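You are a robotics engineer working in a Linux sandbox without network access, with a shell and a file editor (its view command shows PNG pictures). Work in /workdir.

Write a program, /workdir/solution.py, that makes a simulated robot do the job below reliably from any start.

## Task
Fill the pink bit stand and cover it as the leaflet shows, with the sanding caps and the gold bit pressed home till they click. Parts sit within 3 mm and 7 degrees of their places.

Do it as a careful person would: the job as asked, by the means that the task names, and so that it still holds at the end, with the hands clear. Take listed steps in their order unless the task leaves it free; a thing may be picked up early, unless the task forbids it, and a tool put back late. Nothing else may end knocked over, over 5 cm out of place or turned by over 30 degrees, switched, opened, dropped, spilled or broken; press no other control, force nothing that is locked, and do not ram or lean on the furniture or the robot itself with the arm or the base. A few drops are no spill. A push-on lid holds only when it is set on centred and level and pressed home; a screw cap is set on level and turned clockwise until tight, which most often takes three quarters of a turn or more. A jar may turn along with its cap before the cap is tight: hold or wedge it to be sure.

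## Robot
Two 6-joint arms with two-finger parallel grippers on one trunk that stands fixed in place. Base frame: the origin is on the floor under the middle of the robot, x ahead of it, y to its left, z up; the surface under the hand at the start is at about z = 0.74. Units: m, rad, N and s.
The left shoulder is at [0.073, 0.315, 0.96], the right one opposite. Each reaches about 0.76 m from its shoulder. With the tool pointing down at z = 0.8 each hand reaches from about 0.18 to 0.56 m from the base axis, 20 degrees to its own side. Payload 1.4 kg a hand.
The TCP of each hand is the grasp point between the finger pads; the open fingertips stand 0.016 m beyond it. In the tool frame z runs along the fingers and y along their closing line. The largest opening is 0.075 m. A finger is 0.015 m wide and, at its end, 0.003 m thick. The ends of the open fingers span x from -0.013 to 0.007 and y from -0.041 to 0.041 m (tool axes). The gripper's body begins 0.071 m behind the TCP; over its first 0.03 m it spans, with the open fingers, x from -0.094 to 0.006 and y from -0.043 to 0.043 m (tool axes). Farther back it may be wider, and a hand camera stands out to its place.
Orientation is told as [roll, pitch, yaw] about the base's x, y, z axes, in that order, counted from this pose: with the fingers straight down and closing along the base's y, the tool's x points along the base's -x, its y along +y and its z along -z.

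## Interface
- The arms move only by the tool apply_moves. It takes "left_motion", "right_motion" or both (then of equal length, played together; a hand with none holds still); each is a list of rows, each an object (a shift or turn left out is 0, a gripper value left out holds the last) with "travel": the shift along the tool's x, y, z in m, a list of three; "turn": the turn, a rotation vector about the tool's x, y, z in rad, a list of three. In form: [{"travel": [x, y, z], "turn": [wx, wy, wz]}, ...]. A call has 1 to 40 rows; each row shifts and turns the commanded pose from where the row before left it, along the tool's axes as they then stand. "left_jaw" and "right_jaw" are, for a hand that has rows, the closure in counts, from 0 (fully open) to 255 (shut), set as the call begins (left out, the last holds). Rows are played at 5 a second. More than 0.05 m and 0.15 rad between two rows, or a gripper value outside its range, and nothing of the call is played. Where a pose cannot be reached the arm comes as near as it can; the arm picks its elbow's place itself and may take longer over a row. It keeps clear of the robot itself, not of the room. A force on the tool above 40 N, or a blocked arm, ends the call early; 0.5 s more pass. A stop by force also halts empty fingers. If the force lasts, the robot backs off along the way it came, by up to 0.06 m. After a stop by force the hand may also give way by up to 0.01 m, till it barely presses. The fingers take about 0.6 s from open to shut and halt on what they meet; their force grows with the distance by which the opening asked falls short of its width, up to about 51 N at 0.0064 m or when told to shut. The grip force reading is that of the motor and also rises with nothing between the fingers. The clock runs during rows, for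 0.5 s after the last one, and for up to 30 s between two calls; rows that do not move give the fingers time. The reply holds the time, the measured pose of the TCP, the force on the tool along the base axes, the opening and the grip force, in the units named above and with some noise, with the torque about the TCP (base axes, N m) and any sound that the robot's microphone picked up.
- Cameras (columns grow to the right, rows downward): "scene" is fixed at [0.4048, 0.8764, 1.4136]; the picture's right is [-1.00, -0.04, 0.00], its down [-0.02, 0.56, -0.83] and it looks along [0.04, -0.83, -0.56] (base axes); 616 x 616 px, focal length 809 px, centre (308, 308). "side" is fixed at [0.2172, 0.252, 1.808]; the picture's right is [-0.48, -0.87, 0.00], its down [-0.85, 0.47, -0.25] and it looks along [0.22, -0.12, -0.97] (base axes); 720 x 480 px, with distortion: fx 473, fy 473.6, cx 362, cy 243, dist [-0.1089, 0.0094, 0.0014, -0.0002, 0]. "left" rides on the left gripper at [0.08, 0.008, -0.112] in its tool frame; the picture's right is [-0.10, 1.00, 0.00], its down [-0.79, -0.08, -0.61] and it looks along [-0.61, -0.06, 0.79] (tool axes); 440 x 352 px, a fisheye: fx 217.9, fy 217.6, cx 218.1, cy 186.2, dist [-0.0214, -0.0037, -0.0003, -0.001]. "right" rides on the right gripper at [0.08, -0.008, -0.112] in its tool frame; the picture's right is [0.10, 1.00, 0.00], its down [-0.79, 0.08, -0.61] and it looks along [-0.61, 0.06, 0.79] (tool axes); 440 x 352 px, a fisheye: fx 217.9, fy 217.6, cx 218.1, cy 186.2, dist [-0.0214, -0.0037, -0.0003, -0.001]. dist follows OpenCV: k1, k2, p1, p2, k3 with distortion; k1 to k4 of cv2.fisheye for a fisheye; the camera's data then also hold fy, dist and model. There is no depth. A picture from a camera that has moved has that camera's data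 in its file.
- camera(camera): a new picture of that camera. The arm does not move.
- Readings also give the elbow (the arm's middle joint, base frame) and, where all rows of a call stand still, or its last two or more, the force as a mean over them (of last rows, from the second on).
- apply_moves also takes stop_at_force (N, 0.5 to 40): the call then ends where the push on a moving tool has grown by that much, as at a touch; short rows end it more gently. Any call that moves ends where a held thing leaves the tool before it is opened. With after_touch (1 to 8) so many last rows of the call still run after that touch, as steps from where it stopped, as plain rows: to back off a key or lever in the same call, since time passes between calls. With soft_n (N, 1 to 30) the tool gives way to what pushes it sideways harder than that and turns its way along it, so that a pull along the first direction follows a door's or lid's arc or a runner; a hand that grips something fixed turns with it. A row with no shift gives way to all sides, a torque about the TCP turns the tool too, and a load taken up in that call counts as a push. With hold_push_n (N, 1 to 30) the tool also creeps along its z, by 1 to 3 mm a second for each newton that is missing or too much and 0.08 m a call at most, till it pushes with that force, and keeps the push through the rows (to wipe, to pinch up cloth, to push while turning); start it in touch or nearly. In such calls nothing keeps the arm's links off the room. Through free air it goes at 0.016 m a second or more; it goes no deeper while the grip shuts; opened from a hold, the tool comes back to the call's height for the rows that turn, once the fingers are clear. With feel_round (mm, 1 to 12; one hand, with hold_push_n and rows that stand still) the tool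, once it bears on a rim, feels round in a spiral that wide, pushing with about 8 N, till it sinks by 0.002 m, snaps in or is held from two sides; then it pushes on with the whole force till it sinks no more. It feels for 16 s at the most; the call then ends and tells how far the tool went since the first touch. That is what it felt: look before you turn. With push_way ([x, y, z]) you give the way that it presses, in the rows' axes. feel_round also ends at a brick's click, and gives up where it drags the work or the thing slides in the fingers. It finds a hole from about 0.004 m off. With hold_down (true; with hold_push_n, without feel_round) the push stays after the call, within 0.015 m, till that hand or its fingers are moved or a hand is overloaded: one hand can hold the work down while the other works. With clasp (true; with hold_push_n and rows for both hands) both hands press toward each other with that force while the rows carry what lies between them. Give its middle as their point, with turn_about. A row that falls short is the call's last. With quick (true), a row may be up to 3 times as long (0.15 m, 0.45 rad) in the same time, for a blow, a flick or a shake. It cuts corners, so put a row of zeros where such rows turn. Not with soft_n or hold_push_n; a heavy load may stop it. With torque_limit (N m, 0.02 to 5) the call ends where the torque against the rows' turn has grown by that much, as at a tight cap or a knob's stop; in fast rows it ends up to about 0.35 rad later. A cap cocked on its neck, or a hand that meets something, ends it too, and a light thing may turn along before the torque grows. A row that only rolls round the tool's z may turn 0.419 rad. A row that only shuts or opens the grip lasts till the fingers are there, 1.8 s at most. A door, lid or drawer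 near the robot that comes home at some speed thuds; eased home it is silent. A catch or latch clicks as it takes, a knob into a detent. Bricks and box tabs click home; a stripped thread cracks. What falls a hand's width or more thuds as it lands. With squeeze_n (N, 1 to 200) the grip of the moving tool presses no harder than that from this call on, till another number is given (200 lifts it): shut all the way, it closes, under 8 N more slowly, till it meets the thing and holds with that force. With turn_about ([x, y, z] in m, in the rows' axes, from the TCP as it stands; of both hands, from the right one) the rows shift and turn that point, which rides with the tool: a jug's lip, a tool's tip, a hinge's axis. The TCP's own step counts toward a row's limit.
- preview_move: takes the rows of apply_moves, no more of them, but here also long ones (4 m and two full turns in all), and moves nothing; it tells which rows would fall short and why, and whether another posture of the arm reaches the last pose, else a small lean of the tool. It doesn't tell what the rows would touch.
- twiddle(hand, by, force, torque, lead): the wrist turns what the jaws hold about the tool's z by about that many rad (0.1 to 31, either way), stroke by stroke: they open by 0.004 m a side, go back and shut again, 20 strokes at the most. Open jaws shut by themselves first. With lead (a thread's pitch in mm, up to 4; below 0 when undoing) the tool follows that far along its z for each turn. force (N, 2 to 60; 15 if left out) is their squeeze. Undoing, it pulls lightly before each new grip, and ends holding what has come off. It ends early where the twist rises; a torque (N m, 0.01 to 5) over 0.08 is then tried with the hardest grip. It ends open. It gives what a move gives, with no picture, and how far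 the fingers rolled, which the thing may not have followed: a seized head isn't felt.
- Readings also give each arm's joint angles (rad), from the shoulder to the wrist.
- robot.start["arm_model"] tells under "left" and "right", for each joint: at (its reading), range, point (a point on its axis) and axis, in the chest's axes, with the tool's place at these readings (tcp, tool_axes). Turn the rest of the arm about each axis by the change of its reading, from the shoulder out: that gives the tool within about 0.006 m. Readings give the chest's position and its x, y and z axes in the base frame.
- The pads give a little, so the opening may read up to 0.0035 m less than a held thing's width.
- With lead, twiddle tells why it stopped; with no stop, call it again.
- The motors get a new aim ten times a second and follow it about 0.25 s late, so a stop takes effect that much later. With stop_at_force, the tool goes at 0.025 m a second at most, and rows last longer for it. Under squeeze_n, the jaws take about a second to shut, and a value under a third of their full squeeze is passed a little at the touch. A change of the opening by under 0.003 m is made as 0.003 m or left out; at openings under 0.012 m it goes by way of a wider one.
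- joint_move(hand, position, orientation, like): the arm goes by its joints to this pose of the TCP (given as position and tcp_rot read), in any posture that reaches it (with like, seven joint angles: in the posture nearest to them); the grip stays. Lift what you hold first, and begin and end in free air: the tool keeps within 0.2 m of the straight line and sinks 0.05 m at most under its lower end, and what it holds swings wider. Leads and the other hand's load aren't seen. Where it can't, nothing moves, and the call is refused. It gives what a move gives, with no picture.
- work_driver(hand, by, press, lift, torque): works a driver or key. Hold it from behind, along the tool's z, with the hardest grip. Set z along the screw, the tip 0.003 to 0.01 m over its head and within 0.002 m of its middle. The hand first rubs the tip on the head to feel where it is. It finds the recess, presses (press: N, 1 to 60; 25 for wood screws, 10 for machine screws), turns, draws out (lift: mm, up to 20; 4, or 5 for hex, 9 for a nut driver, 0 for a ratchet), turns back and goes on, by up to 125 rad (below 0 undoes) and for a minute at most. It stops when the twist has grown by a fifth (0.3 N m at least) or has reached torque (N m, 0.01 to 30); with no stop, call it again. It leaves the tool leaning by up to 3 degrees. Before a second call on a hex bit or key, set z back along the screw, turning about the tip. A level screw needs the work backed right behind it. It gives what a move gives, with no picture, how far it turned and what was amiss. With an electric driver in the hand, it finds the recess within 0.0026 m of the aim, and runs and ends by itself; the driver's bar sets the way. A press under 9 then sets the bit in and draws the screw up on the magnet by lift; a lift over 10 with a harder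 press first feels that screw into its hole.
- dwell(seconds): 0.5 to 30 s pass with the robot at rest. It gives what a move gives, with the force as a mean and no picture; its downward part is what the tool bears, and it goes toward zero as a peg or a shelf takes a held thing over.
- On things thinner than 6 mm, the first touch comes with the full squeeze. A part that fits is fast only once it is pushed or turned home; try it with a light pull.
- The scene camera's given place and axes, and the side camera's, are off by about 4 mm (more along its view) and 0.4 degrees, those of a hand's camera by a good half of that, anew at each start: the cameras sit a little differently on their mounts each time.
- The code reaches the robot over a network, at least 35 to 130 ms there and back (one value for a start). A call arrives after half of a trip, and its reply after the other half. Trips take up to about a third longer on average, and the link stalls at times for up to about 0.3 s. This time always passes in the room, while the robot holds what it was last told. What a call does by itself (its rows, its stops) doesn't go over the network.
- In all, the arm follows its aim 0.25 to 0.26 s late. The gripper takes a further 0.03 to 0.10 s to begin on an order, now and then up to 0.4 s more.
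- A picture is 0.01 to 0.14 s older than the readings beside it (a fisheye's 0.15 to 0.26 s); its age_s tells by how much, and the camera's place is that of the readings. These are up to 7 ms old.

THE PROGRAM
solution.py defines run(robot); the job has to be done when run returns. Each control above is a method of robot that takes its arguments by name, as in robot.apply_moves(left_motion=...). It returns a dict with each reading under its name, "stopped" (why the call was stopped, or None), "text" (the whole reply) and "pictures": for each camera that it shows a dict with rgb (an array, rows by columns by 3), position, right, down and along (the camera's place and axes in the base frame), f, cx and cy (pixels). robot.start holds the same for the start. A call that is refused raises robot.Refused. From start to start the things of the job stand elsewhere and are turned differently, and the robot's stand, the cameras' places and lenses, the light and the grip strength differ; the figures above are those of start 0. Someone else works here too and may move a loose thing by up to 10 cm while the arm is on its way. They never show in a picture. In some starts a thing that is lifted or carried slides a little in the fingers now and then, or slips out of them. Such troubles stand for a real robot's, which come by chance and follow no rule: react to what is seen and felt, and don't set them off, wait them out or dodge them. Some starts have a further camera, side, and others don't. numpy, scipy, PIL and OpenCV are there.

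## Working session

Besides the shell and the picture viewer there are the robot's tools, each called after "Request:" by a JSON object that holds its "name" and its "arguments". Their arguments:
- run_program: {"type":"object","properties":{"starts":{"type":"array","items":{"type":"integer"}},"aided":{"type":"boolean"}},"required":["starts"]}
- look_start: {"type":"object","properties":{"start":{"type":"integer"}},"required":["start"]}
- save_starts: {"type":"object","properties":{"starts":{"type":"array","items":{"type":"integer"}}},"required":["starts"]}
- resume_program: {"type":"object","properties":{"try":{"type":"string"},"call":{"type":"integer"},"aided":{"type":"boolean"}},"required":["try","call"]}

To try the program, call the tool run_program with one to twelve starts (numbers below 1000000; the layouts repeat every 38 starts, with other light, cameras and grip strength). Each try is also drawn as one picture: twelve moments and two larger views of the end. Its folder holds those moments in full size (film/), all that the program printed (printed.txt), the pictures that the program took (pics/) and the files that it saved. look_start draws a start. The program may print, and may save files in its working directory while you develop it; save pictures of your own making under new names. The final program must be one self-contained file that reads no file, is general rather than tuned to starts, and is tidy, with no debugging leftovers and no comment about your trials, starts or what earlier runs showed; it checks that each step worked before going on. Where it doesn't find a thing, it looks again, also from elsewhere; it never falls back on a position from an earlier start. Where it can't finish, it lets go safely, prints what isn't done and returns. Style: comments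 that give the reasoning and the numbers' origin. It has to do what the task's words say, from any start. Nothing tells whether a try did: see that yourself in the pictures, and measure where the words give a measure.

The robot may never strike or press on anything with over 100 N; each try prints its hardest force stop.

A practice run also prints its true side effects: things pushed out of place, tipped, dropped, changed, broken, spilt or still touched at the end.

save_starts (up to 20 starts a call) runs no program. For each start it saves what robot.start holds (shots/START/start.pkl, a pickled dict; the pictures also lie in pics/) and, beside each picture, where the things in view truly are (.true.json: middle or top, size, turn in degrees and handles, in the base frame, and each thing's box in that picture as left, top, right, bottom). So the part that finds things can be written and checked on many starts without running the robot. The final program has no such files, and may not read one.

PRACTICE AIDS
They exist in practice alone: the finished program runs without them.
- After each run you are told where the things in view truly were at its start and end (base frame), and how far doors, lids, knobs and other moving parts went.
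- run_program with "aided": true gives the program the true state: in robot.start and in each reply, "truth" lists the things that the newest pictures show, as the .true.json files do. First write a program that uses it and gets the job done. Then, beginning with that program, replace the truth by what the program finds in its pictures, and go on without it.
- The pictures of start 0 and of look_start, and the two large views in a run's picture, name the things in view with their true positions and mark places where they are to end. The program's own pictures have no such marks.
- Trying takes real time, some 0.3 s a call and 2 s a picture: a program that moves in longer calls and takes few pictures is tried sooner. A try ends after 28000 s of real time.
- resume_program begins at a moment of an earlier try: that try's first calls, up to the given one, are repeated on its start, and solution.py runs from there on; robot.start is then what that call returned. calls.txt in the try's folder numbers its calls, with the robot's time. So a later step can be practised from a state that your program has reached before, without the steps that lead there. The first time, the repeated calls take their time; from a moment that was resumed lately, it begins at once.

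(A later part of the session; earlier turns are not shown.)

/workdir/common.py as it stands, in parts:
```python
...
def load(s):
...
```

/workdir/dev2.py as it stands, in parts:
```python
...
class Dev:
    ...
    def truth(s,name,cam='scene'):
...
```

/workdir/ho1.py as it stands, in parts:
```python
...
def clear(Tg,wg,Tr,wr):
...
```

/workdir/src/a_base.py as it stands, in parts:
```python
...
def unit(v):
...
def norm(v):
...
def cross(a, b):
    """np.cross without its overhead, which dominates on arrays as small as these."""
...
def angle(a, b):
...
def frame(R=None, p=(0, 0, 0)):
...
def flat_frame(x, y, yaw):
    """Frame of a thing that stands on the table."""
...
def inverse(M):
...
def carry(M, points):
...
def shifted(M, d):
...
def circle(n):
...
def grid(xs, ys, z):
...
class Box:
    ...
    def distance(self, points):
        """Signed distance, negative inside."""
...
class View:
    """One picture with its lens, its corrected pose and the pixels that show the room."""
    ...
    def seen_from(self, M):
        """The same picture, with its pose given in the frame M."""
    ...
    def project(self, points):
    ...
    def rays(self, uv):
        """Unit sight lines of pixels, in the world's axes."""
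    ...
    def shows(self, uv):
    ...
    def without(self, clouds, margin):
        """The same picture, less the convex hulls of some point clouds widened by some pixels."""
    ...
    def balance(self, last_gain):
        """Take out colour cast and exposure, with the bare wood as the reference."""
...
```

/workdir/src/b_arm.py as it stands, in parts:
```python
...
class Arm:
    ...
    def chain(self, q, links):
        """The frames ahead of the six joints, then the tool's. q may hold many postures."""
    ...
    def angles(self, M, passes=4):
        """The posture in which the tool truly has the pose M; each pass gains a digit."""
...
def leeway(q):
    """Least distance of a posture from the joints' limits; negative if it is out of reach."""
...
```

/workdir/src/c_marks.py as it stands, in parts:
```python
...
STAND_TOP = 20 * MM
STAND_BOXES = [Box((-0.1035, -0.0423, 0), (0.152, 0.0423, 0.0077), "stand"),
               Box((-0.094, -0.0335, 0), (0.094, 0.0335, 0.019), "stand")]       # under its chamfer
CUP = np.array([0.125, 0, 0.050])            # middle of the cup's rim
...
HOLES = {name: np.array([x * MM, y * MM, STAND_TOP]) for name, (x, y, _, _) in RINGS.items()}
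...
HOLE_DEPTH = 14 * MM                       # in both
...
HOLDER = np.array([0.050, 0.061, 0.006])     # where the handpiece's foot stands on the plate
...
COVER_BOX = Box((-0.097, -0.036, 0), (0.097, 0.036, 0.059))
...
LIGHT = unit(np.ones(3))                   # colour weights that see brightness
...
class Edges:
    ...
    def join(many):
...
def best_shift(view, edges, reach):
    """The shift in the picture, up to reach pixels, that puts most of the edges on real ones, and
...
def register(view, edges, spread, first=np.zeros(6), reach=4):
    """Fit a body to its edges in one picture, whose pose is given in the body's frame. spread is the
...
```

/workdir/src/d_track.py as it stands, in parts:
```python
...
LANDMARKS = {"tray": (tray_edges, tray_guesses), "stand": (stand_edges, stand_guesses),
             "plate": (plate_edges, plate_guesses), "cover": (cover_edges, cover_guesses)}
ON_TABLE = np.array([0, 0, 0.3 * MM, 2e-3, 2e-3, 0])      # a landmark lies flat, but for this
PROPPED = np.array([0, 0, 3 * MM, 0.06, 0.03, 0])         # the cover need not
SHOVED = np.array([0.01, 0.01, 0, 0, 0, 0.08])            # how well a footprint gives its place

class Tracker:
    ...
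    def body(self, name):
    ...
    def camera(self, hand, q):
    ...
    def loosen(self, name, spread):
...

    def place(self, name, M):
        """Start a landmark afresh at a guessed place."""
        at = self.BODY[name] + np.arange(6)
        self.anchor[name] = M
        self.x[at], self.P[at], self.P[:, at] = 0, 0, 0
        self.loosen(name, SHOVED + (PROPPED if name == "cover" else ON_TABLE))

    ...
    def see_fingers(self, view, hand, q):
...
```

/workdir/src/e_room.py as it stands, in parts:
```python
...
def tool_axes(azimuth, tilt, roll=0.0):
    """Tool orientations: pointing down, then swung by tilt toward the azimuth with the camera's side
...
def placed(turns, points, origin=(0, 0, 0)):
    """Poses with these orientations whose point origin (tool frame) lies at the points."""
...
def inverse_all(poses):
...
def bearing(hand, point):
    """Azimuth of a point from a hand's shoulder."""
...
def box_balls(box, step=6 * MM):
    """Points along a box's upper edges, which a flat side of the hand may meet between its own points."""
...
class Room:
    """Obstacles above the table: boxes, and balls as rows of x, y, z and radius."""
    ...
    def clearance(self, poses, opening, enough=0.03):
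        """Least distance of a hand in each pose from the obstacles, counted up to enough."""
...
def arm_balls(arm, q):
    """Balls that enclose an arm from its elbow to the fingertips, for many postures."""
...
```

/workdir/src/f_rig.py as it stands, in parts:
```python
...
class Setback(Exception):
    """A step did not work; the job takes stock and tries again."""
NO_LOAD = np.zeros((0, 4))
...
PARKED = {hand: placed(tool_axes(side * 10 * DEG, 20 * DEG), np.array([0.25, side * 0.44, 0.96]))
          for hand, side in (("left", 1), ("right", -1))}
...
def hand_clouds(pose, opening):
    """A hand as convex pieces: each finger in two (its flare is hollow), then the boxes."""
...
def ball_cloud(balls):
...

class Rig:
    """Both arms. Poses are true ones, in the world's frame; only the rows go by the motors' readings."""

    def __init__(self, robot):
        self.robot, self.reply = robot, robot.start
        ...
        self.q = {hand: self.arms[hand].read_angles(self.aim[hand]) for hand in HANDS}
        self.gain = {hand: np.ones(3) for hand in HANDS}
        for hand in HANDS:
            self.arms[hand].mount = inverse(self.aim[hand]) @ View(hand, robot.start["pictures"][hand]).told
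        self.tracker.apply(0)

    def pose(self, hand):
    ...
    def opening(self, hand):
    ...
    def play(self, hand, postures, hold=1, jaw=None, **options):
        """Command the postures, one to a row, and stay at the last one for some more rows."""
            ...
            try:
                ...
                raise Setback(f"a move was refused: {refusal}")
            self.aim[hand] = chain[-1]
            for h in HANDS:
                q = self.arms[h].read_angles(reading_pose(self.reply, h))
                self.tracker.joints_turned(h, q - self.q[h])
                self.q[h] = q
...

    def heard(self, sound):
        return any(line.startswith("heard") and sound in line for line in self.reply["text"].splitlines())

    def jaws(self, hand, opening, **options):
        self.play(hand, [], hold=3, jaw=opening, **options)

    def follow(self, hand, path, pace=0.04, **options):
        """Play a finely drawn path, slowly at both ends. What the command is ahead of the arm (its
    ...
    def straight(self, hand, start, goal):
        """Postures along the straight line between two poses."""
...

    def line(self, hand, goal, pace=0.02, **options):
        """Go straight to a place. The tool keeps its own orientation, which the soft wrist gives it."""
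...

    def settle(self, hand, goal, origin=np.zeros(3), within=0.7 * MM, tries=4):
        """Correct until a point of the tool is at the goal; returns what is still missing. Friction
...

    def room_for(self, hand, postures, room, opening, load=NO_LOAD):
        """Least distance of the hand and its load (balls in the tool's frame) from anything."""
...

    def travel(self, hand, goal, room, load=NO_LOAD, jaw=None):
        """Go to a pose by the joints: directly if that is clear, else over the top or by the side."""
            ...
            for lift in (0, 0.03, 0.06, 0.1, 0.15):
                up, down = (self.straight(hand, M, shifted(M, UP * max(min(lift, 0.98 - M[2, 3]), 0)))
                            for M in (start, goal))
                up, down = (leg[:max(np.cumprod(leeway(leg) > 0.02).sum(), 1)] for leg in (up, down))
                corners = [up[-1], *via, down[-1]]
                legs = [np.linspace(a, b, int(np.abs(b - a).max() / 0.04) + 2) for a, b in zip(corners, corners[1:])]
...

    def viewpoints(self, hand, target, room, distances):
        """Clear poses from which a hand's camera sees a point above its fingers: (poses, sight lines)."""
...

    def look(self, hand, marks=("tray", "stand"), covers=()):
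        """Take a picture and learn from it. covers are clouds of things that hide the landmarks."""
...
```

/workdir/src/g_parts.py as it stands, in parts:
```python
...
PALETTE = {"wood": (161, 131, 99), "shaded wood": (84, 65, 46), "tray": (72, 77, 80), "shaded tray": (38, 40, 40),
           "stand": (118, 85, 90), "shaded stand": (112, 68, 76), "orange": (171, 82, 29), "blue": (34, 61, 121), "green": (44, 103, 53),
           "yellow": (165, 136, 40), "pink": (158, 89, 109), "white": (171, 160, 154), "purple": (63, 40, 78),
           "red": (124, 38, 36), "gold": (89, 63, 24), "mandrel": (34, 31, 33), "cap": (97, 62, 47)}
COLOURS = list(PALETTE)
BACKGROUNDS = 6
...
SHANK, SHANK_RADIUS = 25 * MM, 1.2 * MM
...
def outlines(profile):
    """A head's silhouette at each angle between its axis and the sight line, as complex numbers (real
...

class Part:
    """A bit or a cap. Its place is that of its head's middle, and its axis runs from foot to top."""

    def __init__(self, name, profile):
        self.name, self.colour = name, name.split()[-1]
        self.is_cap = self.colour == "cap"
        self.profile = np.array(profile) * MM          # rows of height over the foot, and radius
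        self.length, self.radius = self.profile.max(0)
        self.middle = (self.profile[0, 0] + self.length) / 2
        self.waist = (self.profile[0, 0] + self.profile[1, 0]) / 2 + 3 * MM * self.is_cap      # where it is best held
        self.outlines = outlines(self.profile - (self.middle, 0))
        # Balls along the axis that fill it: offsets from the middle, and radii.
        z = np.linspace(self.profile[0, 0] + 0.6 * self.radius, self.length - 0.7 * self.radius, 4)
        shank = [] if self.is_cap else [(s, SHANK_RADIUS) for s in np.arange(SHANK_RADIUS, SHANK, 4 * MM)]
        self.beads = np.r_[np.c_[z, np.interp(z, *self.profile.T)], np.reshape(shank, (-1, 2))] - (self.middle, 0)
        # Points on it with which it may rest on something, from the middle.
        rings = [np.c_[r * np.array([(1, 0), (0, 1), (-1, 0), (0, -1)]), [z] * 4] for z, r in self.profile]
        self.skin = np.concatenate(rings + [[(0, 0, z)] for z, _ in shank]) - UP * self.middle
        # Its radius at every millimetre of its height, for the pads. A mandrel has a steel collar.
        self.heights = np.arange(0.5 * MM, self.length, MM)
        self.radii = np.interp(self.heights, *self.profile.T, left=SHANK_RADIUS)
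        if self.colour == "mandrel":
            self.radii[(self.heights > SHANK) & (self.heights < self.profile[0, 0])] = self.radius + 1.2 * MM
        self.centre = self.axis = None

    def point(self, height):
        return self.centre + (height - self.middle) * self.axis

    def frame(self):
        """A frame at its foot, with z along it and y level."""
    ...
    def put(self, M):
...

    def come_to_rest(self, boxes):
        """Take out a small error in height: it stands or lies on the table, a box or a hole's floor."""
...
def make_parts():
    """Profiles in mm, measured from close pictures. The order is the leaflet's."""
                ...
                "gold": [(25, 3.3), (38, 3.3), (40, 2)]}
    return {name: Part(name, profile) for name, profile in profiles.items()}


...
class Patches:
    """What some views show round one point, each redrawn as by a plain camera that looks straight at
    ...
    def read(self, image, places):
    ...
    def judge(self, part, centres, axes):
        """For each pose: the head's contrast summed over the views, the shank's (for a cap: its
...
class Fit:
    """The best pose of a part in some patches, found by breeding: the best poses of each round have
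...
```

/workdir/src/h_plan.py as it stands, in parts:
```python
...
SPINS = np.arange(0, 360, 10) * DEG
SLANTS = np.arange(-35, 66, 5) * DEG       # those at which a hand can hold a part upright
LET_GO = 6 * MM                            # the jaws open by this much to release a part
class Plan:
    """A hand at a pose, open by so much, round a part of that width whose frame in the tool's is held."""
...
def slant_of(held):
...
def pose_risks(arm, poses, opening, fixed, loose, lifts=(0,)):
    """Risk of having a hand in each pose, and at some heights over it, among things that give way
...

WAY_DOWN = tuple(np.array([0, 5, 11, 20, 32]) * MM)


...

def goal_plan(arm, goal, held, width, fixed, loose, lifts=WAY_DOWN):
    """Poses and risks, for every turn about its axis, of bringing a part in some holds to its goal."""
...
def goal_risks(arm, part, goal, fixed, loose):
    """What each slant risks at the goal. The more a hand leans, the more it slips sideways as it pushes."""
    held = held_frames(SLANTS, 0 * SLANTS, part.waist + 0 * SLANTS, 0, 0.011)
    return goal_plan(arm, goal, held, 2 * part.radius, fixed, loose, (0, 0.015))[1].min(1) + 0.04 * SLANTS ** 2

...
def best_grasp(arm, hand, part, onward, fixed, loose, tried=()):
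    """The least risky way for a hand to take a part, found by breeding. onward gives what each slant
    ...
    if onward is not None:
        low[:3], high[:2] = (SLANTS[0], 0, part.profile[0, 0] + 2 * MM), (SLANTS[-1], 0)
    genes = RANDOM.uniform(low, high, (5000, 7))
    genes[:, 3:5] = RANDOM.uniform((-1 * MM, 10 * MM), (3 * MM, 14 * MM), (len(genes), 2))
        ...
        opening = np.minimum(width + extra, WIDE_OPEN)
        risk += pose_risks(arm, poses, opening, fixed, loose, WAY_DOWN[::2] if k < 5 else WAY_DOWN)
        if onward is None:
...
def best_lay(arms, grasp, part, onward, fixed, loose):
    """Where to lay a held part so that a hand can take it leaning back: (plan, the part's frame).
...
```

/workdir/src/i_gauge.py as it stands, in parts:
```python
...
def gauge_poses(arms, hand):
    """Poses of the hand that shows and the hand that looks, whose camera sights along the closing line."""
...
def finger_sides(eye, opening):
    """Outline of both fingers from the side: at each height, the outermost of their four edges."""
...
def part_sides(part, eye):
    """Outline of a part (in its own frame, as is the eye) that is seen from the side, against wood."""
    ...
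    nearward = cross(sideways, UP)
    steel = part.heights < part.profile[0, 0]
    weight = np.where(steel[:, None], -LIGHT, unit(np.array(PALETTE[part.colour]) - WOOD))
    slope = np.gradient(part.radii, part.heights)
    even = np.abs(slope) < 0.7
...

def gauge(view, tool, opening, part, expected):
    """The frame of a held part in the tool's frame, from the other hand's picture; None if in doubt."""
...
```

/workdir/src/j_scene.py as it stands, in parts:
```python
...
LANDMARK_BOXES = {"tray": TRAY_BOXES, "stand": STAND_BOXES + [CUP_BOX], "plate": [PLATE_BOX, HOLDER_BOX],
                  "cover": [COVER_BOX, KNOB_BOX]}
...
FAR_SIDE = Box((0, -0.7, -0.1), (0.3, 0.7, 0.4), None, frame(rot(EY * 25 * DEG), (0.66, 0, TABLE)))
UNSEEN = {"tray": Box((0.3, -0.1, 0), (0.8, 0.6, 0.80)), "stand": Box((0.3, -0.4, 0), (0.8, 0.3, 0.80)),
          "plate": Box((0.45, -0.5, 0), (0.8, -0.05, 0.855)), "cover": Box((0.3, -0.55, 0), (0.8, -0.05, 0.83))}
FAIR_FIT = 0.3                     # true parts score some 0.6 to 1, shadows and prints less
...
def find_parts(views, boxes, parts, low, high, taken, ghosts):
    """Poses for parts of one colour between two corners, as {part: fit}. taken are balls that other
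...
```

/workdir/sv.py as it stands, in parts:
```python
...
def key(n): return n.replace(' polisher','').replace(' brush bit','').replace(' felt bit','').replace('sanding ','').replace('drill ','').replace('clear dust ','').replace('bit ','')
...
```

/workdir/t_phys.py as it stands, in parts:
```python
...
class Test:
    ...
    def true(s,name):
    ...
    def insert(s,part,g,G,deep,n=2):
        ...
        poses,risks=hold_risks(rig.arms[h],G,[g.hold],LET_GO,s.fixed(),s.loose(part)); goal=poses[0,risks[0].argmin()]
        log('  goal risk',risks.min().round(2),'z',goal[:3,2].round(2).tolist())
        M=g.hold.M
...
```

View /workdir/view/a.png

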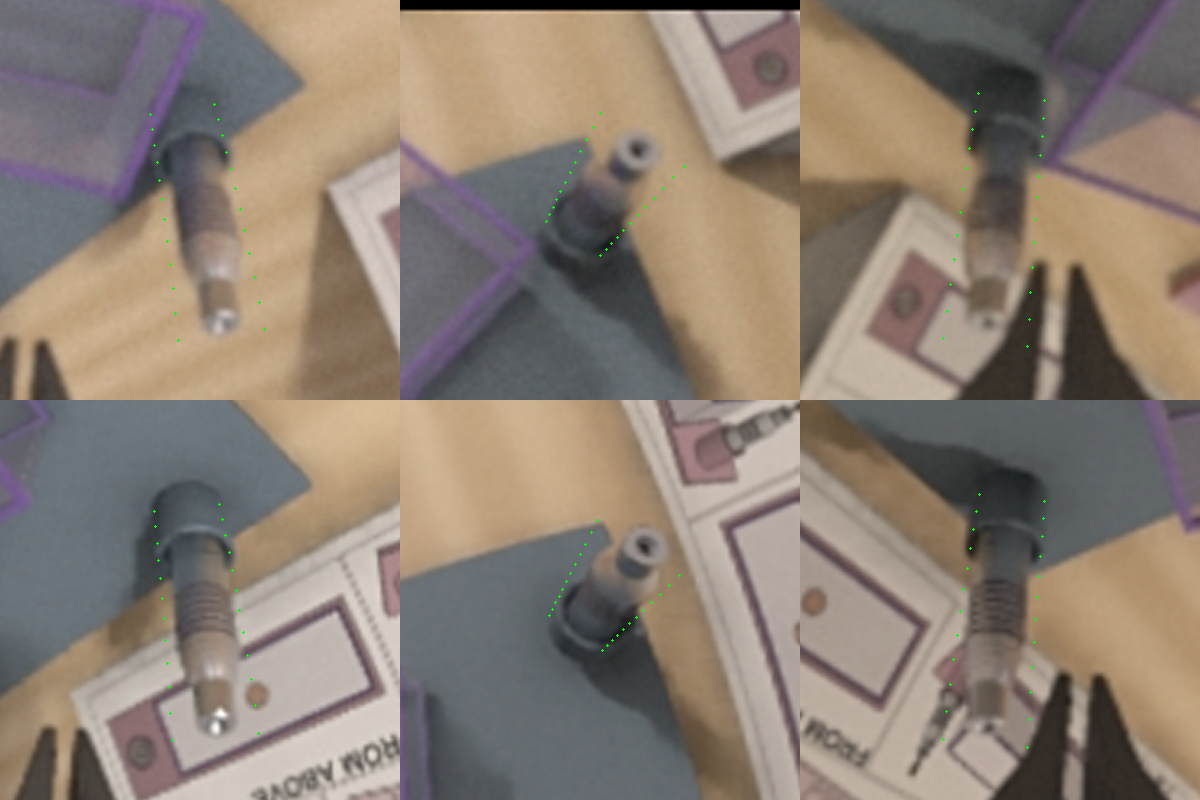

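```bash
cd /workdir; cat common.py | head -30; ls shots/0 shots/0/pics | head -20; cat > reach2.py <<'E'
import json,glob,sys; sys.path.insert(0,'src')
from j_scene import *
from sv import key
arms={h:Arm(h) for h in HANDS}
for s in range(38):
    T={}
    for f in glob.glob(f'shots/{s}/pics/*.true.json'):
        d=json.load(open(f)); d=d if isinstance(d,list) else d.get('things',d)
        for t in d: T[key(t['name'])]=t
    st=T['stand']; S=flat_frame(*st['centre'][:2],st['yaw']*DEG)@frame(None,(-0.0243,0,0))
    c=T['cover']; C=flat_frame(*c['centre'][:2],c['yaw']*DEG); H=np.array(T['handpiece']['centre'])
    row=f"{s} stand {S[:2,3].round(2)} {st['yaw']:.0f} cover {C[:2,3].round(2)} {c['yaw']:.0f} hp {H[:2].round(2)}"
    az,tl=[a.ravel() for a in np.meshgrid(np.arange(0,360,10)*DEG,np.arange(-30,61,5)*DEG)]
    P=placed(tool_axes(az,tl),C[:3,3]+UP*0.072,(0,0,0.011))
    def free(h,P,up):
        Q=P.copy(); Q[:,2,3]+=up; return np.minimum(leeway(arms[h].angles(P)),leeway(arms[h].angles(Q)))
    for h in HANDS:
        ok=np.any([(free(h,P,0.075)>0.1)&(free(h,S@frame(rot(UP*k*np.pi),UP*0.004)@inverse(C)@P,0.075)>0.1) for k in (0,1)],0)
        row+=f" | {h[0]} cover {np.abs(tl[ok]).min()/DEG if ok.any() else -1:.0f}"
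        ts=[]
        for sg in (1,-1):
          cup=carry(S,(0.125*sg,0,0.066))
          for t in np.arange(0,81,5)*DEG:
            R=tool_axes(np.arange(0,360,10)*DEG,t)
            if (free(h,placed(R,H+UP*0.005,(0,0,0.008)),0.06)>0.1).any() and (free(h,placed(R,cup,(0,0,0.008)),0.06)>0.1).any(): ts.append(round(t/DEG)); break
          else: ts.append(-1)
        row+=f" hp {ts}"
    print(row)
E
python reach2.py
```

```text
import pickle, json, glob, numpy as np, cv2
def load(s):
    d=pickle.load(open(f'/workdir/shots/{s}/start.pkl','rb'))
    th={}
    for f in glob.glob(f'/workdir/shots/{s}/pics/*.true.json'):
        for t in json.load(open(f))['things']: th[t['name']]=t
    return d,th
def project(p,X):
    X=np.asarray(X,float)
    R=np.array([p['right'],p['down'],p['along']])
    c=(X-np.array(p['position']))@R.T
    m=p.get('model')
    fy=p.get('fy',p['f'])
    if m=='fisheye':
        r=np.hypot(c[...,0],c[...,1]); t=np.arctan2(r,c[...,2]); k=p['dist']
        td=t*(1+k[0]*t**2+k[1]*t**4+k[2]*t**6+k[3]*t**8); s=td/np.maximum(r,1e-9)
        x,y=c[...,0]*s,c[...,1]*s
    else:
        x,y=c[...,0]/c[...,2],c[...,1]/c[...,2]
        if m=='radial':
            k1,k2,p1,p2,k3=p['dist']; r2=x*x+y*y; g=1+k1*r2+k2*r2**2+k3*r2**3
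            x,y=x*g+2*p1*x*y+p2*(r2+2*x*x), y*g+p1*(r2+2*y*y)+2*p2*x*y
    return np.stack([p['f']*x+p['cx'],fy*y+p['cy']],-1)
def ortho(p,x0,x1,y0,y1,z,res):
    xs=np.arange(x1,x0,-res); ys=np.arange(y1,y0,-res)
    X=np.stack(np.broadcast_arrays(xs[:,None],ys[None,:],z),-1)
    uv=project(p,X).astype(np.float32)
    return cv2.remap(p['rgb'],uv[...,0],uv[...,1],cv2.INTER_CUBIC)
shots/0:
pics
start.pkl

shots/0/pics:
000_left.json
000_left.png
000_left.true.json
000_right.json
000_right.png
000_right.true.json
000_scene.json
000_scene.png
000_scene.true.json
000_side.json
000_side.png
000_side.true.json
0 stand [0.42 0.09] -1 cover [ 0.52 -0.26] -169 hp [ 0.58 -0.15] | l cover -1 hp [55, 55] | r cover 15 hp [40, 20]
1 stand [ 0.48 -0.17] -2 cover [ 0.55 -0.41] -106 hp [ 0.64 -0.31] | l cover -1 hp [-1, -1] | r cover 0 hp [30, 30]
2 stand [ 0.48 -0.01] -139 cover [ 0.43 -0.34] 61 hp [ 0.58 -0.23] | l cover -1 hp [70, 70] | r cover 5 hp [15, 40]
3 stand [ 0.44 -0.08] 18 cover [ 0.45 -0.26] -151 hp [ 0.58 -0.23] | l cover 55 hp [70, 70] | r cover 0 hp [25, 15]
4 stand [ 0.5  -0.09] -162 cover [ 0.4  -0.35] 102 hp [ 0.57 -0.28] | l cover -1 hp [-1, -1] | r cover 0 hp [0, 35]
5 stand [ 0.5  -0.07] 172 cover [ 0.46 -0.33] 96 hp [ 0.57 -0.23] | l cover -1 hp [70, 70] | r cover 5 hp [0, 35]
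6 stand [ 0.46 -0.06] 70 cover [ 0.43 -0.34] 20 hp [ 0.58 -0.24] | l cover -1 hp [70, 70] | r cover 0 hp [25, 15]
7 stand [ 0.51 -0.02] 149 cover [ 0.55 -0.26] -82 hp [ 0.62 -0.19] | l cover -1 hp [70, 70] | r cover 10 hp [30, 30]
8 stand [ 0.46 -0.  ] -89 cover [ 0.44 -0.32] 74 hp [ 0.57 -0.24] | l cover -1 hp [70, 70] | r cover 0 hp [15, 30]
9 stand [0.43 0.04] -30 cover [ 0.4  -0.26] -118 hp [ 0.58 -0.2 ] | l cover 45 hp [65, 65] | r cover 5 hp [25, 20]
10 stand [0.46 0.03] -90 cover [ 0.49 -0.24] -90 hp [ 0.57 -0.18] | l cover 55 hp [60, 60] | r cover 10 hp [15, 35]
11 stand [ 0.46 -0.07] -90 cover [ 0.46 -0.39] 132 hp [ 0.57 -0.28] | l cover -1 hp [-1, -1] | r cover 0 hp [0, 20]
12 stand [0.5  0.08] 180 cover [ 0.52 -0.16] 47 hp [ 0.64 -0.1 ] | l cover 45 hp [60, 60] | r cover 30 hp [35, 50]
13 stand [ 0.49 -0.07] 154 cover [ 0.44 -0.32] -53 hp [ 0.57 -0.22] | l cover -1 hp [65, 65] | r cover 0 hp [15, 25]
14 stand [0.46 0.  ] -10 cover [ 0.54 -0.25] -87 hp [ 0.62 -0.19] | l cover -1 hp [70, 70] | r cover 5 hp [30, 25]
15 stand [ 0.42 -0.11] 6 cover [ 0.46 -0.42] -51 hp [ 0.57 -0.34] | l cover -1 hp [-1, -1] | r cover 0 hp [20, 0]
16 stand [ 0.51 -0.05] 170 cover [ 0.43 -0.31] -117 hp [ 0.57 -0.24] | l cover -1 hp [70, 70] | r cover 5 hp [15, 40]
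17 stand [ 0.49 -0.02] 143 cover [ 0.47 -0.26] -25 hp [ 0.62 -0.18] | l cover 55 hp [70, 70] | r cover 5 hp [30, 30]
18 stand [ 0.53 -0.11] 93 cover [ 0.57 -0.4 ] -13 hp [ 0.63 -0.3 ] | l cover -1 hp [-1, -1] | r cover 20 hp [25, 25]
19 stand [ 0.43 -0.05] 54 cover [ 0.45 -0.32] -65 hp [ 0.56 -0.24] | l cover -1 hp [70, 70] | r cover 0 hp [25, 0]
20 stand [ 0.41 -0.05] 0 cover [ 0.43 -0.34] 132 hp [ 0.58 -0.25] | l cover -1 hp [75, 75] | r cover 0 hp [20, 0]
21 stand [ 0.46 -0.06] 22 cover [ 0.45 -0.32] 101 hp [ 0.58 -0.23] | l cover -1 hp [70, 70] | r cover 0 hp [30, 15]
22 stand [ 0.47 -0.04] 17 cover [ 0.45 -0.35] -20 hp [ 0.62 -0.28] | l cover -1 hp [-1, -1] | r cover 0 hp [35, 25]
23 stand [ 0.47 -0.08] -9 cover [ 0.49 -0.32] -76 hp [ 0.58 -0.23] | l cover -1 hp [70, 70] | r cover 0 hp [30, 15]
24 stand [0.45 0.03] 8 cover [ 0.49 -0.23] -164 hp [ 0.58 -0.12] | l cover 55 hp [50, 50] | r cover 5 hp [40, 20]
25 stand [ 0.49 -0.12] -122 cover [ 0.5 -0.4] -86 hp [ 0.58 -0.34] | l cover -1 hp [-1, -1] | r cover 0 hp [0, 25]
26 stand [ 0.51 -0.06] -151 cover [ 0.47 -0.34] 107 hp [ 0.57 -0.24] | l cover -1 hp [70, 70] | r cover 5 hp [15, 40]
27 stand [ 0.45 -0.06] 137 cover [ 0.4 -0.3] -23 hp [ 0.57 -0.24] | l cover 55 hp [70, 70] | r cover 0 hp [15, 15]
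28 stand [ 0.44 -0.05] 147 cover [ 0.44 -0.31] -163 hp [ 0.58 -0.23] | l cover 60 hp [70, 70] | r cover 0 hp [15, 15]
29 stand [ 0.47 -0.12] -85 cover [ 0.42 -0.41] 89 hp [ 0.57 -0.34] | l cover -1 hp [-1, -1] | r cover 0 hp [0, 0]
30 stand [ 0.43 -0.1 ] 6 cover [ 0.42 -0.34] -105 hp [ 0.57 -0.24] | l cover -1 hp [70, 70] | r cover 0 hp [20, 15]
31 stand [ 0.55 -0.07] -147 cover [ 0.54 -0.32] -81 hp [ 0.61 -0.26] | l cover -1 hp [-1, -1] | r cover 20 hp [25, 45]
32 stand [ 0.46 -0.17] -172 cover [ 0.42 -0.44] -17 hp [ 0.56 -0.32] | l cover -1 hp [-1, -1] | r cover 0 hp [0, 20]
33 stand [ 0.44 -0.09] -11 cover [ 0.48 -0.29] -90 hp [ 0.56 -0.23] | l cover -1 hp [65, 65] | r cover 0 hp [20, 0]
34 stand [ 0.49 -0.06] 137 cover [ 0.48 -0.32] 3 hp [ 0.58 -0.24] | l cover -1 hp [75, 75] | r cover 0 hp [0, 20]
35 stand [0.48 0.09] -91 cover [ 0.47 -0.23] -54 hp [ 0.58 -0.14] | l cover 50 hp [50, 50] | r cover 30 hp [20, 45]
36 stand [ 0.51 -0.15] 154 cover [ 0.44 -0.42] -150 hp [ 0.57 -0.34] | l cover -1 hp [-1, -1] | r cover 0 hp [0, 25]
37 stand [ 0.44 -0.03] 22 cover [ 0.4  -0.33] -31 hp [ 0.57 -0.24] | l cover 60 hp [70, 70] | r cover 0 hp [30, 15]
```

```bash
cd /workdir; python - <<'E'
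s=open('src/f_rig.py').read()

old=s[s.index("    def line(self, hand, goal"):s.index("    def settle(")]
new='''    def move(self, hand, step, pace=0.02, **options):
        """Shift the tool in a straight line. It keeps the orientation that the soft wrist gives it."""
        path = self.straight(hand, self.pose(hand), shifted(self.pose(hand), step))
        if leeway(path).min() < 0:
            raise Setback("a straight move is out of reach")
        self.follow(hand, path, pace, **options)

    def bring(self, hand, origin, goal, pace=0.02):
        """Take a point of the tool straight to a place."""
        self.move(hand, goal - carry(self.pose(hand), origin), pace)

    def rise(self, hand, height):
        """Go straight up, as far as the arm can."""
        path = self.straight(hand, self.pose(hand), shifted(self.pose(hand), UP * height))
        self.follow(hand, within_reach(path), 0.02)

'''
s=s.replace(old,new)
s=s.replace("def settle(self, hand, goal, origin=np.zeros(3), within=0.7 * MM, tries=4):","def settle(self, hand, origin, goal, within=0.7 * MM, tries=4):")
s=s.replace('''                up, down = (self.straight(hand, M, shifted(M, UP * max(min(lift, 0.98 - M[2, 3]), 0)))
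                            for M in (start, goal))
                up, down = (leg[:max(np.cumprod(leeway(leg) > 0.02).sum(), 1)] for leg in (up, down))
''','''                up, down = (within_reach(self.straight(hand, M, shifted(M, UP * np.clip(0.98 - M[2, 3], 0, lift))))
                            for M in (start, goal))
''')
s=s.replace('''class Rig:
''','''def within_reach(path):
    """The first part of a path, up to where a joint nears its limit."""
    return path[:max(np.cumprod(leeway(path) > 0.02).sum(), 1)]


class Rig:
''')
old=s[s.index("    def look(self, hand"):]
new='''    def picture(self, hand):
        """A picture of a hand's camera, less its own fingers."""
        view = View(hand, self.robot.camera(camera=hand)["pictures"][hand])
        if self.opening(hand) > WIDE_OPEN - MM:
            self.tracker.see_fingers(view, hand, self.q[hand])
        view.pose = self.tracker.camera(hand, self.q[hand])
        view = view.without(hand_clouds(self.pose(hand), self.opening(hand))[:6], 1)
        self.gain[hand] = view.balance(self.gain[hand])
        return view

    def look(self, hand, marks, covers=()):
        """Take a picture and learn from the landmarks in it. covers are clouds of things that hide them."""
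        view, other = self.picture(hand), OTHER[hand]
        links = arm_balls(self.arms[other], self.q[other])[:6]
        view = view.without(hand_clouds(self.pose(other), self.opening(other)) + [ball_cloud(links)], 4)
        bare = view.without(covers, 2)
        view.marks = [name for name in marks if self.tracker.follow(bare, hand, self.q[hand], name)]
        view.pose = self.tracker.camera(hand, self.q[hand])
        return view
'''
s=s.replace(old,new)
s=s.replace('''    def heard(self, sound):''','''    def push(self, hand):
        """The upward force on the tool; the joints' friction is in it."""
        return self.reply[hand + "_contact_force"][2]

    def heard(self, sound):''')
open('src/f_rig.py','w').write(s)

s=open('src/g_parts.py').read()
old=s[s.index("class Part:"):s.index("    def point(self, height)")]
new='''class Part:
    """A bit, a cap or the handpiece. Its place is that of its head's middle, and its axis runs from foot
    to top. The profile has rows of height over the foot and radius; below it a bit has its shank."""

    def __init__(self, name, profile, waist=None):
        self.name, self.colour = name, name.split()[-1]
        self.profile = np.array(profile) * MM
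        self.is_cap, self.is_bit = self.colour == "cap", self.profile[0, 0] > 0
        self.length, self.radius = self.profile.max(0)
        self.middle = (self.profile[0, 0] + self.length) / 2
        self.waist = waist or self.profile[:2, 0].mean() + 3 * MM * self.is_cap      # where it is best held
        self.outlines = outlines(self.profile - (self.middle, 0))
        # Balls along the axis that fill it: offsets from the middle, and radii.
        z = np.linspace(self.profile[0, 0] + 0.6 * self.radius, self.length - 0.7 * self.profile[-1, 1] - 2 * MM,
                        4 if self.length < 0.06 else 12)
        shank = [(s, SHANK_RADIUS) for s in np.arange(SHANK_RADIUS, SHANK, 4 * MM) if self.is_bit]
        self.beads = np.r_[np.c_[z, np.interp(z, *self.profile.T)], np.reshape(shank, (-1, 2))] - (self.middle, 0)
        # Points on it with which it may rest on something, from the middle.
        rings = [np.c_[r * np.array([(1, 0), (0, 1), (-1, 0), (0, -1)]), [z] * 4] for z, r in self.profile]
        self.skin = np.concatenate(rings + [[(0, 0, z)] for z, _ in shank]) - UP * self.middle
        # Its radius at every millimetre of its height, for the pads. A mandrel has a steel collar.
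        self.heights = np.arange(0.5 * MM, self.length, MM)
        self.radii = np.interp(self.heights, *self.profile.T, left=SHANK_RADIUS)
        if self.colour == "mandrel":
            self.radii[(self.heights > SHANK) & (self.heights < self.profile[0, 0])] = self.radius + 1.2 * MM
        self.centre = self.axis = None                 # None while it is held or lost
        self.last = None                               # where to begin looking for it then

'''
new=new.replace("self.length - 0.7 * self.profile[-1, 1] - 2 * MM,","self.length - 0.7 * self.radius,")
s=s.replace(old,new)
s=s.replace('''    return {name: Part(name, profile) for name, profile in profiles.items()}
''','''    parts = {name: Part(name, profile) for name, profile in profiles.items()}
    return dict(parts, handpiece=Part("handpiece", [(0, 9.7), (76, 9.7), (92, 6), (93, 5), (106, 5)], 62 * MM))
''')
s=s.replace('''"stand": (118, 85, 90), "shaded stand": (112, 68, 76), "orange": (171, 82, 29), "blue": (34, 61, 121), "green": (44, 103, 53),
           "yellow": (165, 136, 40), "pink": (158, 89, 109), "white": (171, 160, 154), "purple": (63, 40, 78),
           "red": (124, 38, 36), "gold": (89, 63, 24), "mandrel": (34, 31, 33), "cap": (97, 62, 47)}''',
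'''"stand": (118, 85, 90), "shaded stand": (112, 68, 76), "orange": (171, 82, 29), "blue": (34, 61, 121),
           "green": (44, 103, 53), "yellow": (165, 136, 40), "pink": (158, 89, 109), "white": (171, 160, 154),
           "purple": (63, 40, 78), "red": (124, 38, 36), "cap": (97, 62, 47), "mandrel": (34, 31, 33),
           "gold": (89, 63, 24)}''')
s=s.replace('''    def come_to_rest(self, boxes):''','''    def lose(self, near=None):
        self.last = next(p for p in (near, self.centre, self.last, None) if p is not None or p is self.last)
        self.centre = self.axis = None

    def come_to_rest(self, boxes):''')
s=s.replace('''        self.last = next(p for p in (near, self.centre, self.last, None) if p is not None or p is self.last)
        self.centre = self.axis = None
''','''        self.last, self.centre, self.axis = near, None, None
''').replace("def lose(self, near=None)","def lose(self, near)")
open('src/g_parts.py','w').write(s)
E
grep -n "is_cap" src/*.py | cut -c1-150
```

```text
src/g_parts.py:69:        self.is_cap, self.is_bit = self.colour == "cap", self.profile[0, 0] > 0
src/g_parts.py:72:        self.waist = waist or self.profile[:2, 0].mean() + 3 * MM * self.is_cap      # where it is best held
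src/g_parts.py:250:        if part.is_cap:              # the open end has a dark hollow, and the closed one has none
src/g_parts.py:291:            + (axes[:, 2] < -0.8) * (0.02 if part.is_cap else 0.1) - 0.06 * in_hole)
src/h_plan.py:76:    risk = np.where(by_ends, (0.04 if part.is_cap else 0.14) + 0.3 * (np.abs(skew) - np.pi / 2) ** 2, by_sides)
src/j_scene.py:42:            fits[part] = fit = best_pose(part, patches, seed if part.is_cap or not fits else None, starts)
```

```bash
cd /workdir; python - <<'E'
s=open('src/h_plan.py').read()
s=s.replace('''WAY_DOWN = tuple(np.array([0, 5, 11, 20, 32]) * MM)
''','''def way_down(part):
    """Heights over a grasp or a goal at which the hand is checked; from the last it is clear of the part."""
    return np.array([0, 0.15, 0.35, 0.65, 1]) * max(0.034, 0.65 * part.length)
''')
s=s.replace("def goal_plan(arm, goal, held, width, fixed, loose, lifts=WAY_DOWN):","def goal_plan(arm, goal, held, width, fixed, loose, lifts):")
s=s.replace("    return goal_plan(arm, goal, held, 2 * part.radius, fixed, loose, (0, 0.015))[1].min(1) + 0.04 * SLANTS ** 2",
"    risks = goal_plan(arm, goal, held, 2 * part.radius, fixed, loose, way_down(part)[::4])[1]\n    return risks.min(1) + 0.04 * SLANTS ** 2")
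s=s.replace("WAY_DOWN[::2] if k < 5 else WAY_DOWN)","way_down(part)[::2 if k < 5 else 1])")
s=s.replace('''        low[:3], high[:2] = (SLANTS[0], 0, part.profile[0, 0] + 2 * MM), (SLANTS[-1], 0)
''','''        low[:3] = SLANTS[0], 0, max(part.profile[0, 0] + 2 * MM, part.waist - 10 * MM)
        high[:3] = SLANTS[-1], 0, min(high[2], part.waist + 10 * MM)
''')
open('src/h_plan.py','w').write(s)

s=open('src/i_gauge.py').read()
s=s.replace('''    steel = part.heights < part.profile[0, 0]
    weight = np.where(steel[:, None], -LIGHT, unit(np.array(PALETTE[part.colour]) - WOOD))
''','''    steel = part.heights < part.profile[0, 0]
    weight = np.where(steel[:, None], -LIGHT, unit(np.array(PALETTE.get(part.colour, WOOD / 2)) - WOOD))
''')
s=s[:s.index("def gauge(view")]+'''def side_view(view, tool, opening):
    """The other hand's picture less the fingers, with its pose in their frame; None if they are not found."""
    view = view.seen_from(tool)
    fingers = finger_sides(view.eye, opening)
    shift, _ = best_shift(view, fingers, 22)
    middle = fingers.point.mean(0)
    first = view.rays(view.project(middle) + shift) * norm(middle - view.eye) + view.eye - middle
    spread = np.diag([5 * MM, 3 * MM, 5 * MM, 0.012, 0.03, 0.012]) ** 2
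    motion, _, agreeing = register(view, fingers, spread, np.r_[first, 0, 0, 0], 5)
    if agreeing < 0.55 * len(fingers.point):
        return None
    view = view.seen_from(motion).without(hand_clouds(np.eye(4), opening)[:4], 2)
    view.shared = {}
    return view


def gauge(view, part, expected):
    """How much of a held part's outline is found in a side view, and its frame in the tool's frame.
    It may have slid, swung about the middle of the grip, or been taken the other way round."""
    turned = expected @ frame(rot(EY * np.pi), UP * 2 * part.middle)
    pivot, tries = np.array([0, 0, 0.008]), []
    for start, doubt in ((expected, 0), (turned, 20)):
        for swing in np.arange(-42, 43, 3) * DEG:
            M = frame(rot(EY * swing), pivot) @ frame(None, -pivot) @ start
            local = view.seen_from(M)
            shift, votes = best_shift(local, part_sides(part, local.eye), 14)
            ray = view.rays(view.project(M[:3, 3]) + shift)
            tries.append((votes - 6 * abs(swing) - doubt, frame(M[:3, :3], view.eye - ray * view.eye[1] / ray[1])))
    M = max(tries, key=lambda t: t[0])[1]
    local = view.seen_from(M)
    edges = part_sides(part, local.eye)
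    in_plane = np.kron(np.eye(2), M[:3, :3].T) * [1.5 * MM, 1e-5, 1.5 * MM, 1e-4, 0.06, 1e-4]
    motion, _, agreeing = register(local, edges, in_plane @ in_plane.T, reach=5)
    seen = local.shows(local.project(carry(motion, edges.point))).sum()
    return agreeing / (seen + 3), M @ motion
'''
open('src/i_gauge.py','w').write(s)

s=open('src/f_rig.py').read()
s=s.replace('''            self.aim[hand] = chain[-1]
''','''            self.aim[hand] = chain[-1]
            self.clicks += sum(line.startswith("heard") and ("snap" in line or "click" in line)
                               for line in self.reply["text"].splitlines())
''')
s=s.replace('''        self.gain = {hand: np.ones(3) for hand in HANDS}
''','''        self.gain = {hand: np.ones(3) for hand in HANDS}
        self.clicks = 0                    # how many have been heard
''')
old=s[s.index("    def heard(self"):s.index("    def jaws(")]
s=s.replace(old,'')
open('src/f_rig.py','w').write(s)

s=open('src/j_scene.py').read()
s+='''

def find_collet(views, guess, reach):
    """The handpiece's top, a bright ring round a dark hole: (their contrast, its middle)."""
    for step, half in ((0.7 * MM, reach), (0.2 * MM, 0.8 * MM)):
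        steps = np.arange(-half, half + step / 2, step)
        cells = guess + np.stack(np.meshgrid(steps, steps, steps[np.abs(steps) < 3 * MM]), -1).reshape(-1, 1, 3)
        score = np.zeros(len(cells))
        for view in views:
            uv = view.project(cells + np.r_[0.7 * MM * circle(4), 3.7 * MM * circle(12)])
            light = np.log(view.read(uv).mean(-1) + 20)
            score += (np.sort(light[:, 4:])[:, :8].mean(1) - light[:, :4].mean(1)) * view.shows(uv).all(1)
        guess = cells[score.argmax(), 0]
    return score.max() / max(len(views), 1), guess


CLOSE, WIDE = (0.15, 0.18, 0.22), (0.25, 0.29, 0.33)       # distances to look from
SPOTS = grid([0.3, 0.45, 0.6], np.arange(-0.45, 0.5, 0.18), TABLE + 0.01).reshape(-1, 3)     # views that span the table
USUAL = {"tray": (0.48, 0.2), "stand": (0.47, 0), "plate": (0.54, -0.28), "cover": (0.48, -0.3)}   # where to look first
HAZE = Box((0.33, -0.7, 0), (0.9, 0.7, TABLE + 0.025))     # a hand that only looks stays over whatever may lie there


class Scene:
    """What is known of the things on the table, and the looking that keeps it true."""

    def __init__(self, rig):
        self.rig, self.tracker, self.parts = rig, rig.tracker, make_parts()
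        self.seats = {}                    # for each part that is in its place, its frame in the stand's
        self.loads = dict.fromkeys(HANDS, NO_LOAD)
        self.ghosts = []
        self.surveyed = False

    def boxes(self, *but):
        return [box.at(self.tracker.body(name)) for name in self.tracker.anchor if name not in but
                for box in LANDMARK_BOXES[name]]

    def balls(self, *but):
        return np.concatenate([NO_LOAD] + [p.balls() for p in self.parts.values()
                                           if p.centre is not None and p not in but])

    def fixed(self, *but):
        boxes = self.boxes(*but)
        unseen = [box for name, box in UNSEEN.items() if name not in self.tracker.anchor or
                  name == "tray" and not self.surveyed]
        return Room(boxes + unseen + [FAR_SIDE], map(box_balls, boxes))

    def loose(self, *but):
        return Room([], [self.balls(*but)])

    def room(self, *but):
        return Room(self.fixed(*but).boxes, [self.balls(*but)])

    def stow(self, hand):
        if gap(self.rig.pose(hand), PARKED[hand])[0] > 0.04:
            self.rig.travel(hand, PARKED[hand], self.room(), self.loads[hand])

    def look(self, hand, marks=("tray", "stand")):
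        covers = [ball_cloud(p.balls()) for p in self.parts.values() if p.centre is not None]
        covers += [carry(self.rig.pose(h), ball_cloud(load)) for h, load in self.loads.items() if 0 < len(load) < 20]
        view = self.rig.look(hand, marks, covers)
        for name, seat in self.seats.items():
            self.parts[name].put(self.tracker.body("stand") @ seat)
        if "plate" in view.marks and self.parts["handpiece"].last is None and "handpiece" not in self.seats:
            self.parts["handpiece"].put(self.tracker.body("plate") @ frame(None, HOLDER))
        DEV.view(view, self)  #DEV
        return view

    def scan(self, target, count, distances=CLOSE, marks=("tray", "stand"), hand=None, steep=52 * DEG, jaw=0.004):
        """Pictures of a point from some clear, near and unlike places."""
        rig = self.rig
        hand = hand or ("left" if target[1] > 0 else "right")
        if not len(self.loads[OTHER[hand]]):
            self.stow(OTHER[hand])
        room = self.room()
        room.boxes.append(HAZE)
        poses, sight = rig.viewpoints(hand, target, room, distances)
        if not len(poses):
            poses, sight = rig.viewpoints(hand, target, room, WIDE)
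        if not len(poses):
            return []
        lines = target - sight[:, None] * np.geomspace(0.08, 0.6, 10)[:, None]
        hidden = np.any(self.room("cover").near(target, 0.2).distance(lines) < MM, 1)
        way, postures = unit(sight), rig.arms[hand].angles(poses)
        worth = (-1.2 * np.log(norm(sight)) - 0.7 * hidden - 0.7 * np.abs(np.arcsin(-way[:, 2]) - steep)
                 + 0.15 * RANDOM.random(len(poses)))
        views, novelty = [], np.ones(len(poses))
        for _ in range(count):
            i = np.argmax(worth + 1.3 * novelty - 0.08 * np.abs(postures - rig.q[hand]).max(1))
            rig.travel(hand, poses[i], room, jaw=jaw)
            views.append(self.look(hand, marks))
            novelty = np.minimum(novelty, angle(way, way[i]))
        return views

    def spots(self, near):
        return SPOTS[np.argsort(norm(SPOTS[:, :2] - near[:2]))]

    def find_landmark(self, name, hand=None, **options):
        """Two pictures of a landmark from afar, at first where it was or usually is, then anywhere."""
        first = self.tracker.body(name)[:3, 3] if name in self.tracker.anchor else np.r_[USUAL[name], TABLE]
        marks = [m for m in LANDMARKS if m == name or m in ("tray", "stand") and m in self.tracker.anchor]
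        for spot in [first, first, *self.spots(first)]:
            views = self.scan(spot, 2, WIDE, marks, hand if spot is first else None, 60 * DEG, **options)
            if any(name in view.marks for view in views):
                return views
        raise Setback("the " + name + " is not to be seen")

    def survey(self):
        """Find everything. The first pictures are taken with open jaws, which place the cameras."""
        for hand in HANDS:
            self.stow(hand)
        views = self.find_landmark("tray", "left", jaw=WIDE_OPEN) + self.find_landmark("stand", "left", jaw=WIDE_OPEN)
        for name in ("stand", "plate", "cover"):
            self.find_landmark(name, "right", jaw=WIDE_OPEN)
        tray = self.tracker.body("tray")[:3, 3] + UP * 0.015
        views += self.scan(tray, 6, (0.18, 0.2, 0.23), hand="left")
        self.update([view for view in views if "tray" in view.marks], tray, 0.19)
        self.surveyed = True

    def update(self, views, centre, reach, wanted=None):
        """Take in what some views show within reach of a point. The rings have the bits' colours."""
        views = [view.without([carry(self.tracker.body("stand"), hole + 0.009 * circle(12))
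                               for hole in HOLES.values()], 0) for view in views]
        boxes = self.boxes("cover")
        low, high = np.r_[centre[:2] - reach, TABLE + 3 * MM], np.r_[centre[:2] + reach, TABLE + 0.06]
        for colour in COLOURS[BACKGROUNDS:]:
            group = [p for p in self.parts.values() if p.colour == colour and p.name not in self.seats
                     and (p.centre is None or norm((p.centre - centre)[:2]) < reach - 0.01)]
            doubtful = [p for p in group if p.centre is None or p is wanted or not self.unmoved(p, views, boxes)]
            if doubtful:
                found = find_parts(views, boxes, group, low, high, self.balls(*group), self.ghosts)
                for part in group:
                    if part in found:
                        part.centre, part.axis = found[part].centre, found[part].axis
                        part.axis = UP if part.axis[2] > np.cos(14 * DEG) else part.axis
                        part.come_to_rest(boxes)
                        DEV.fit(part, found[part], self)  #DEV
                    elif part.centre is not None:
                        DEV.log("lost", part.name)  #DEV
                        part.lose(part.centre)

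    def unmoved(self, part, views, boxes):
        fit = Fit(part, Patches(views, part.centre, part.colour, boxes, NO_LOAD), part.centre, part.axis, MM, 0.05)
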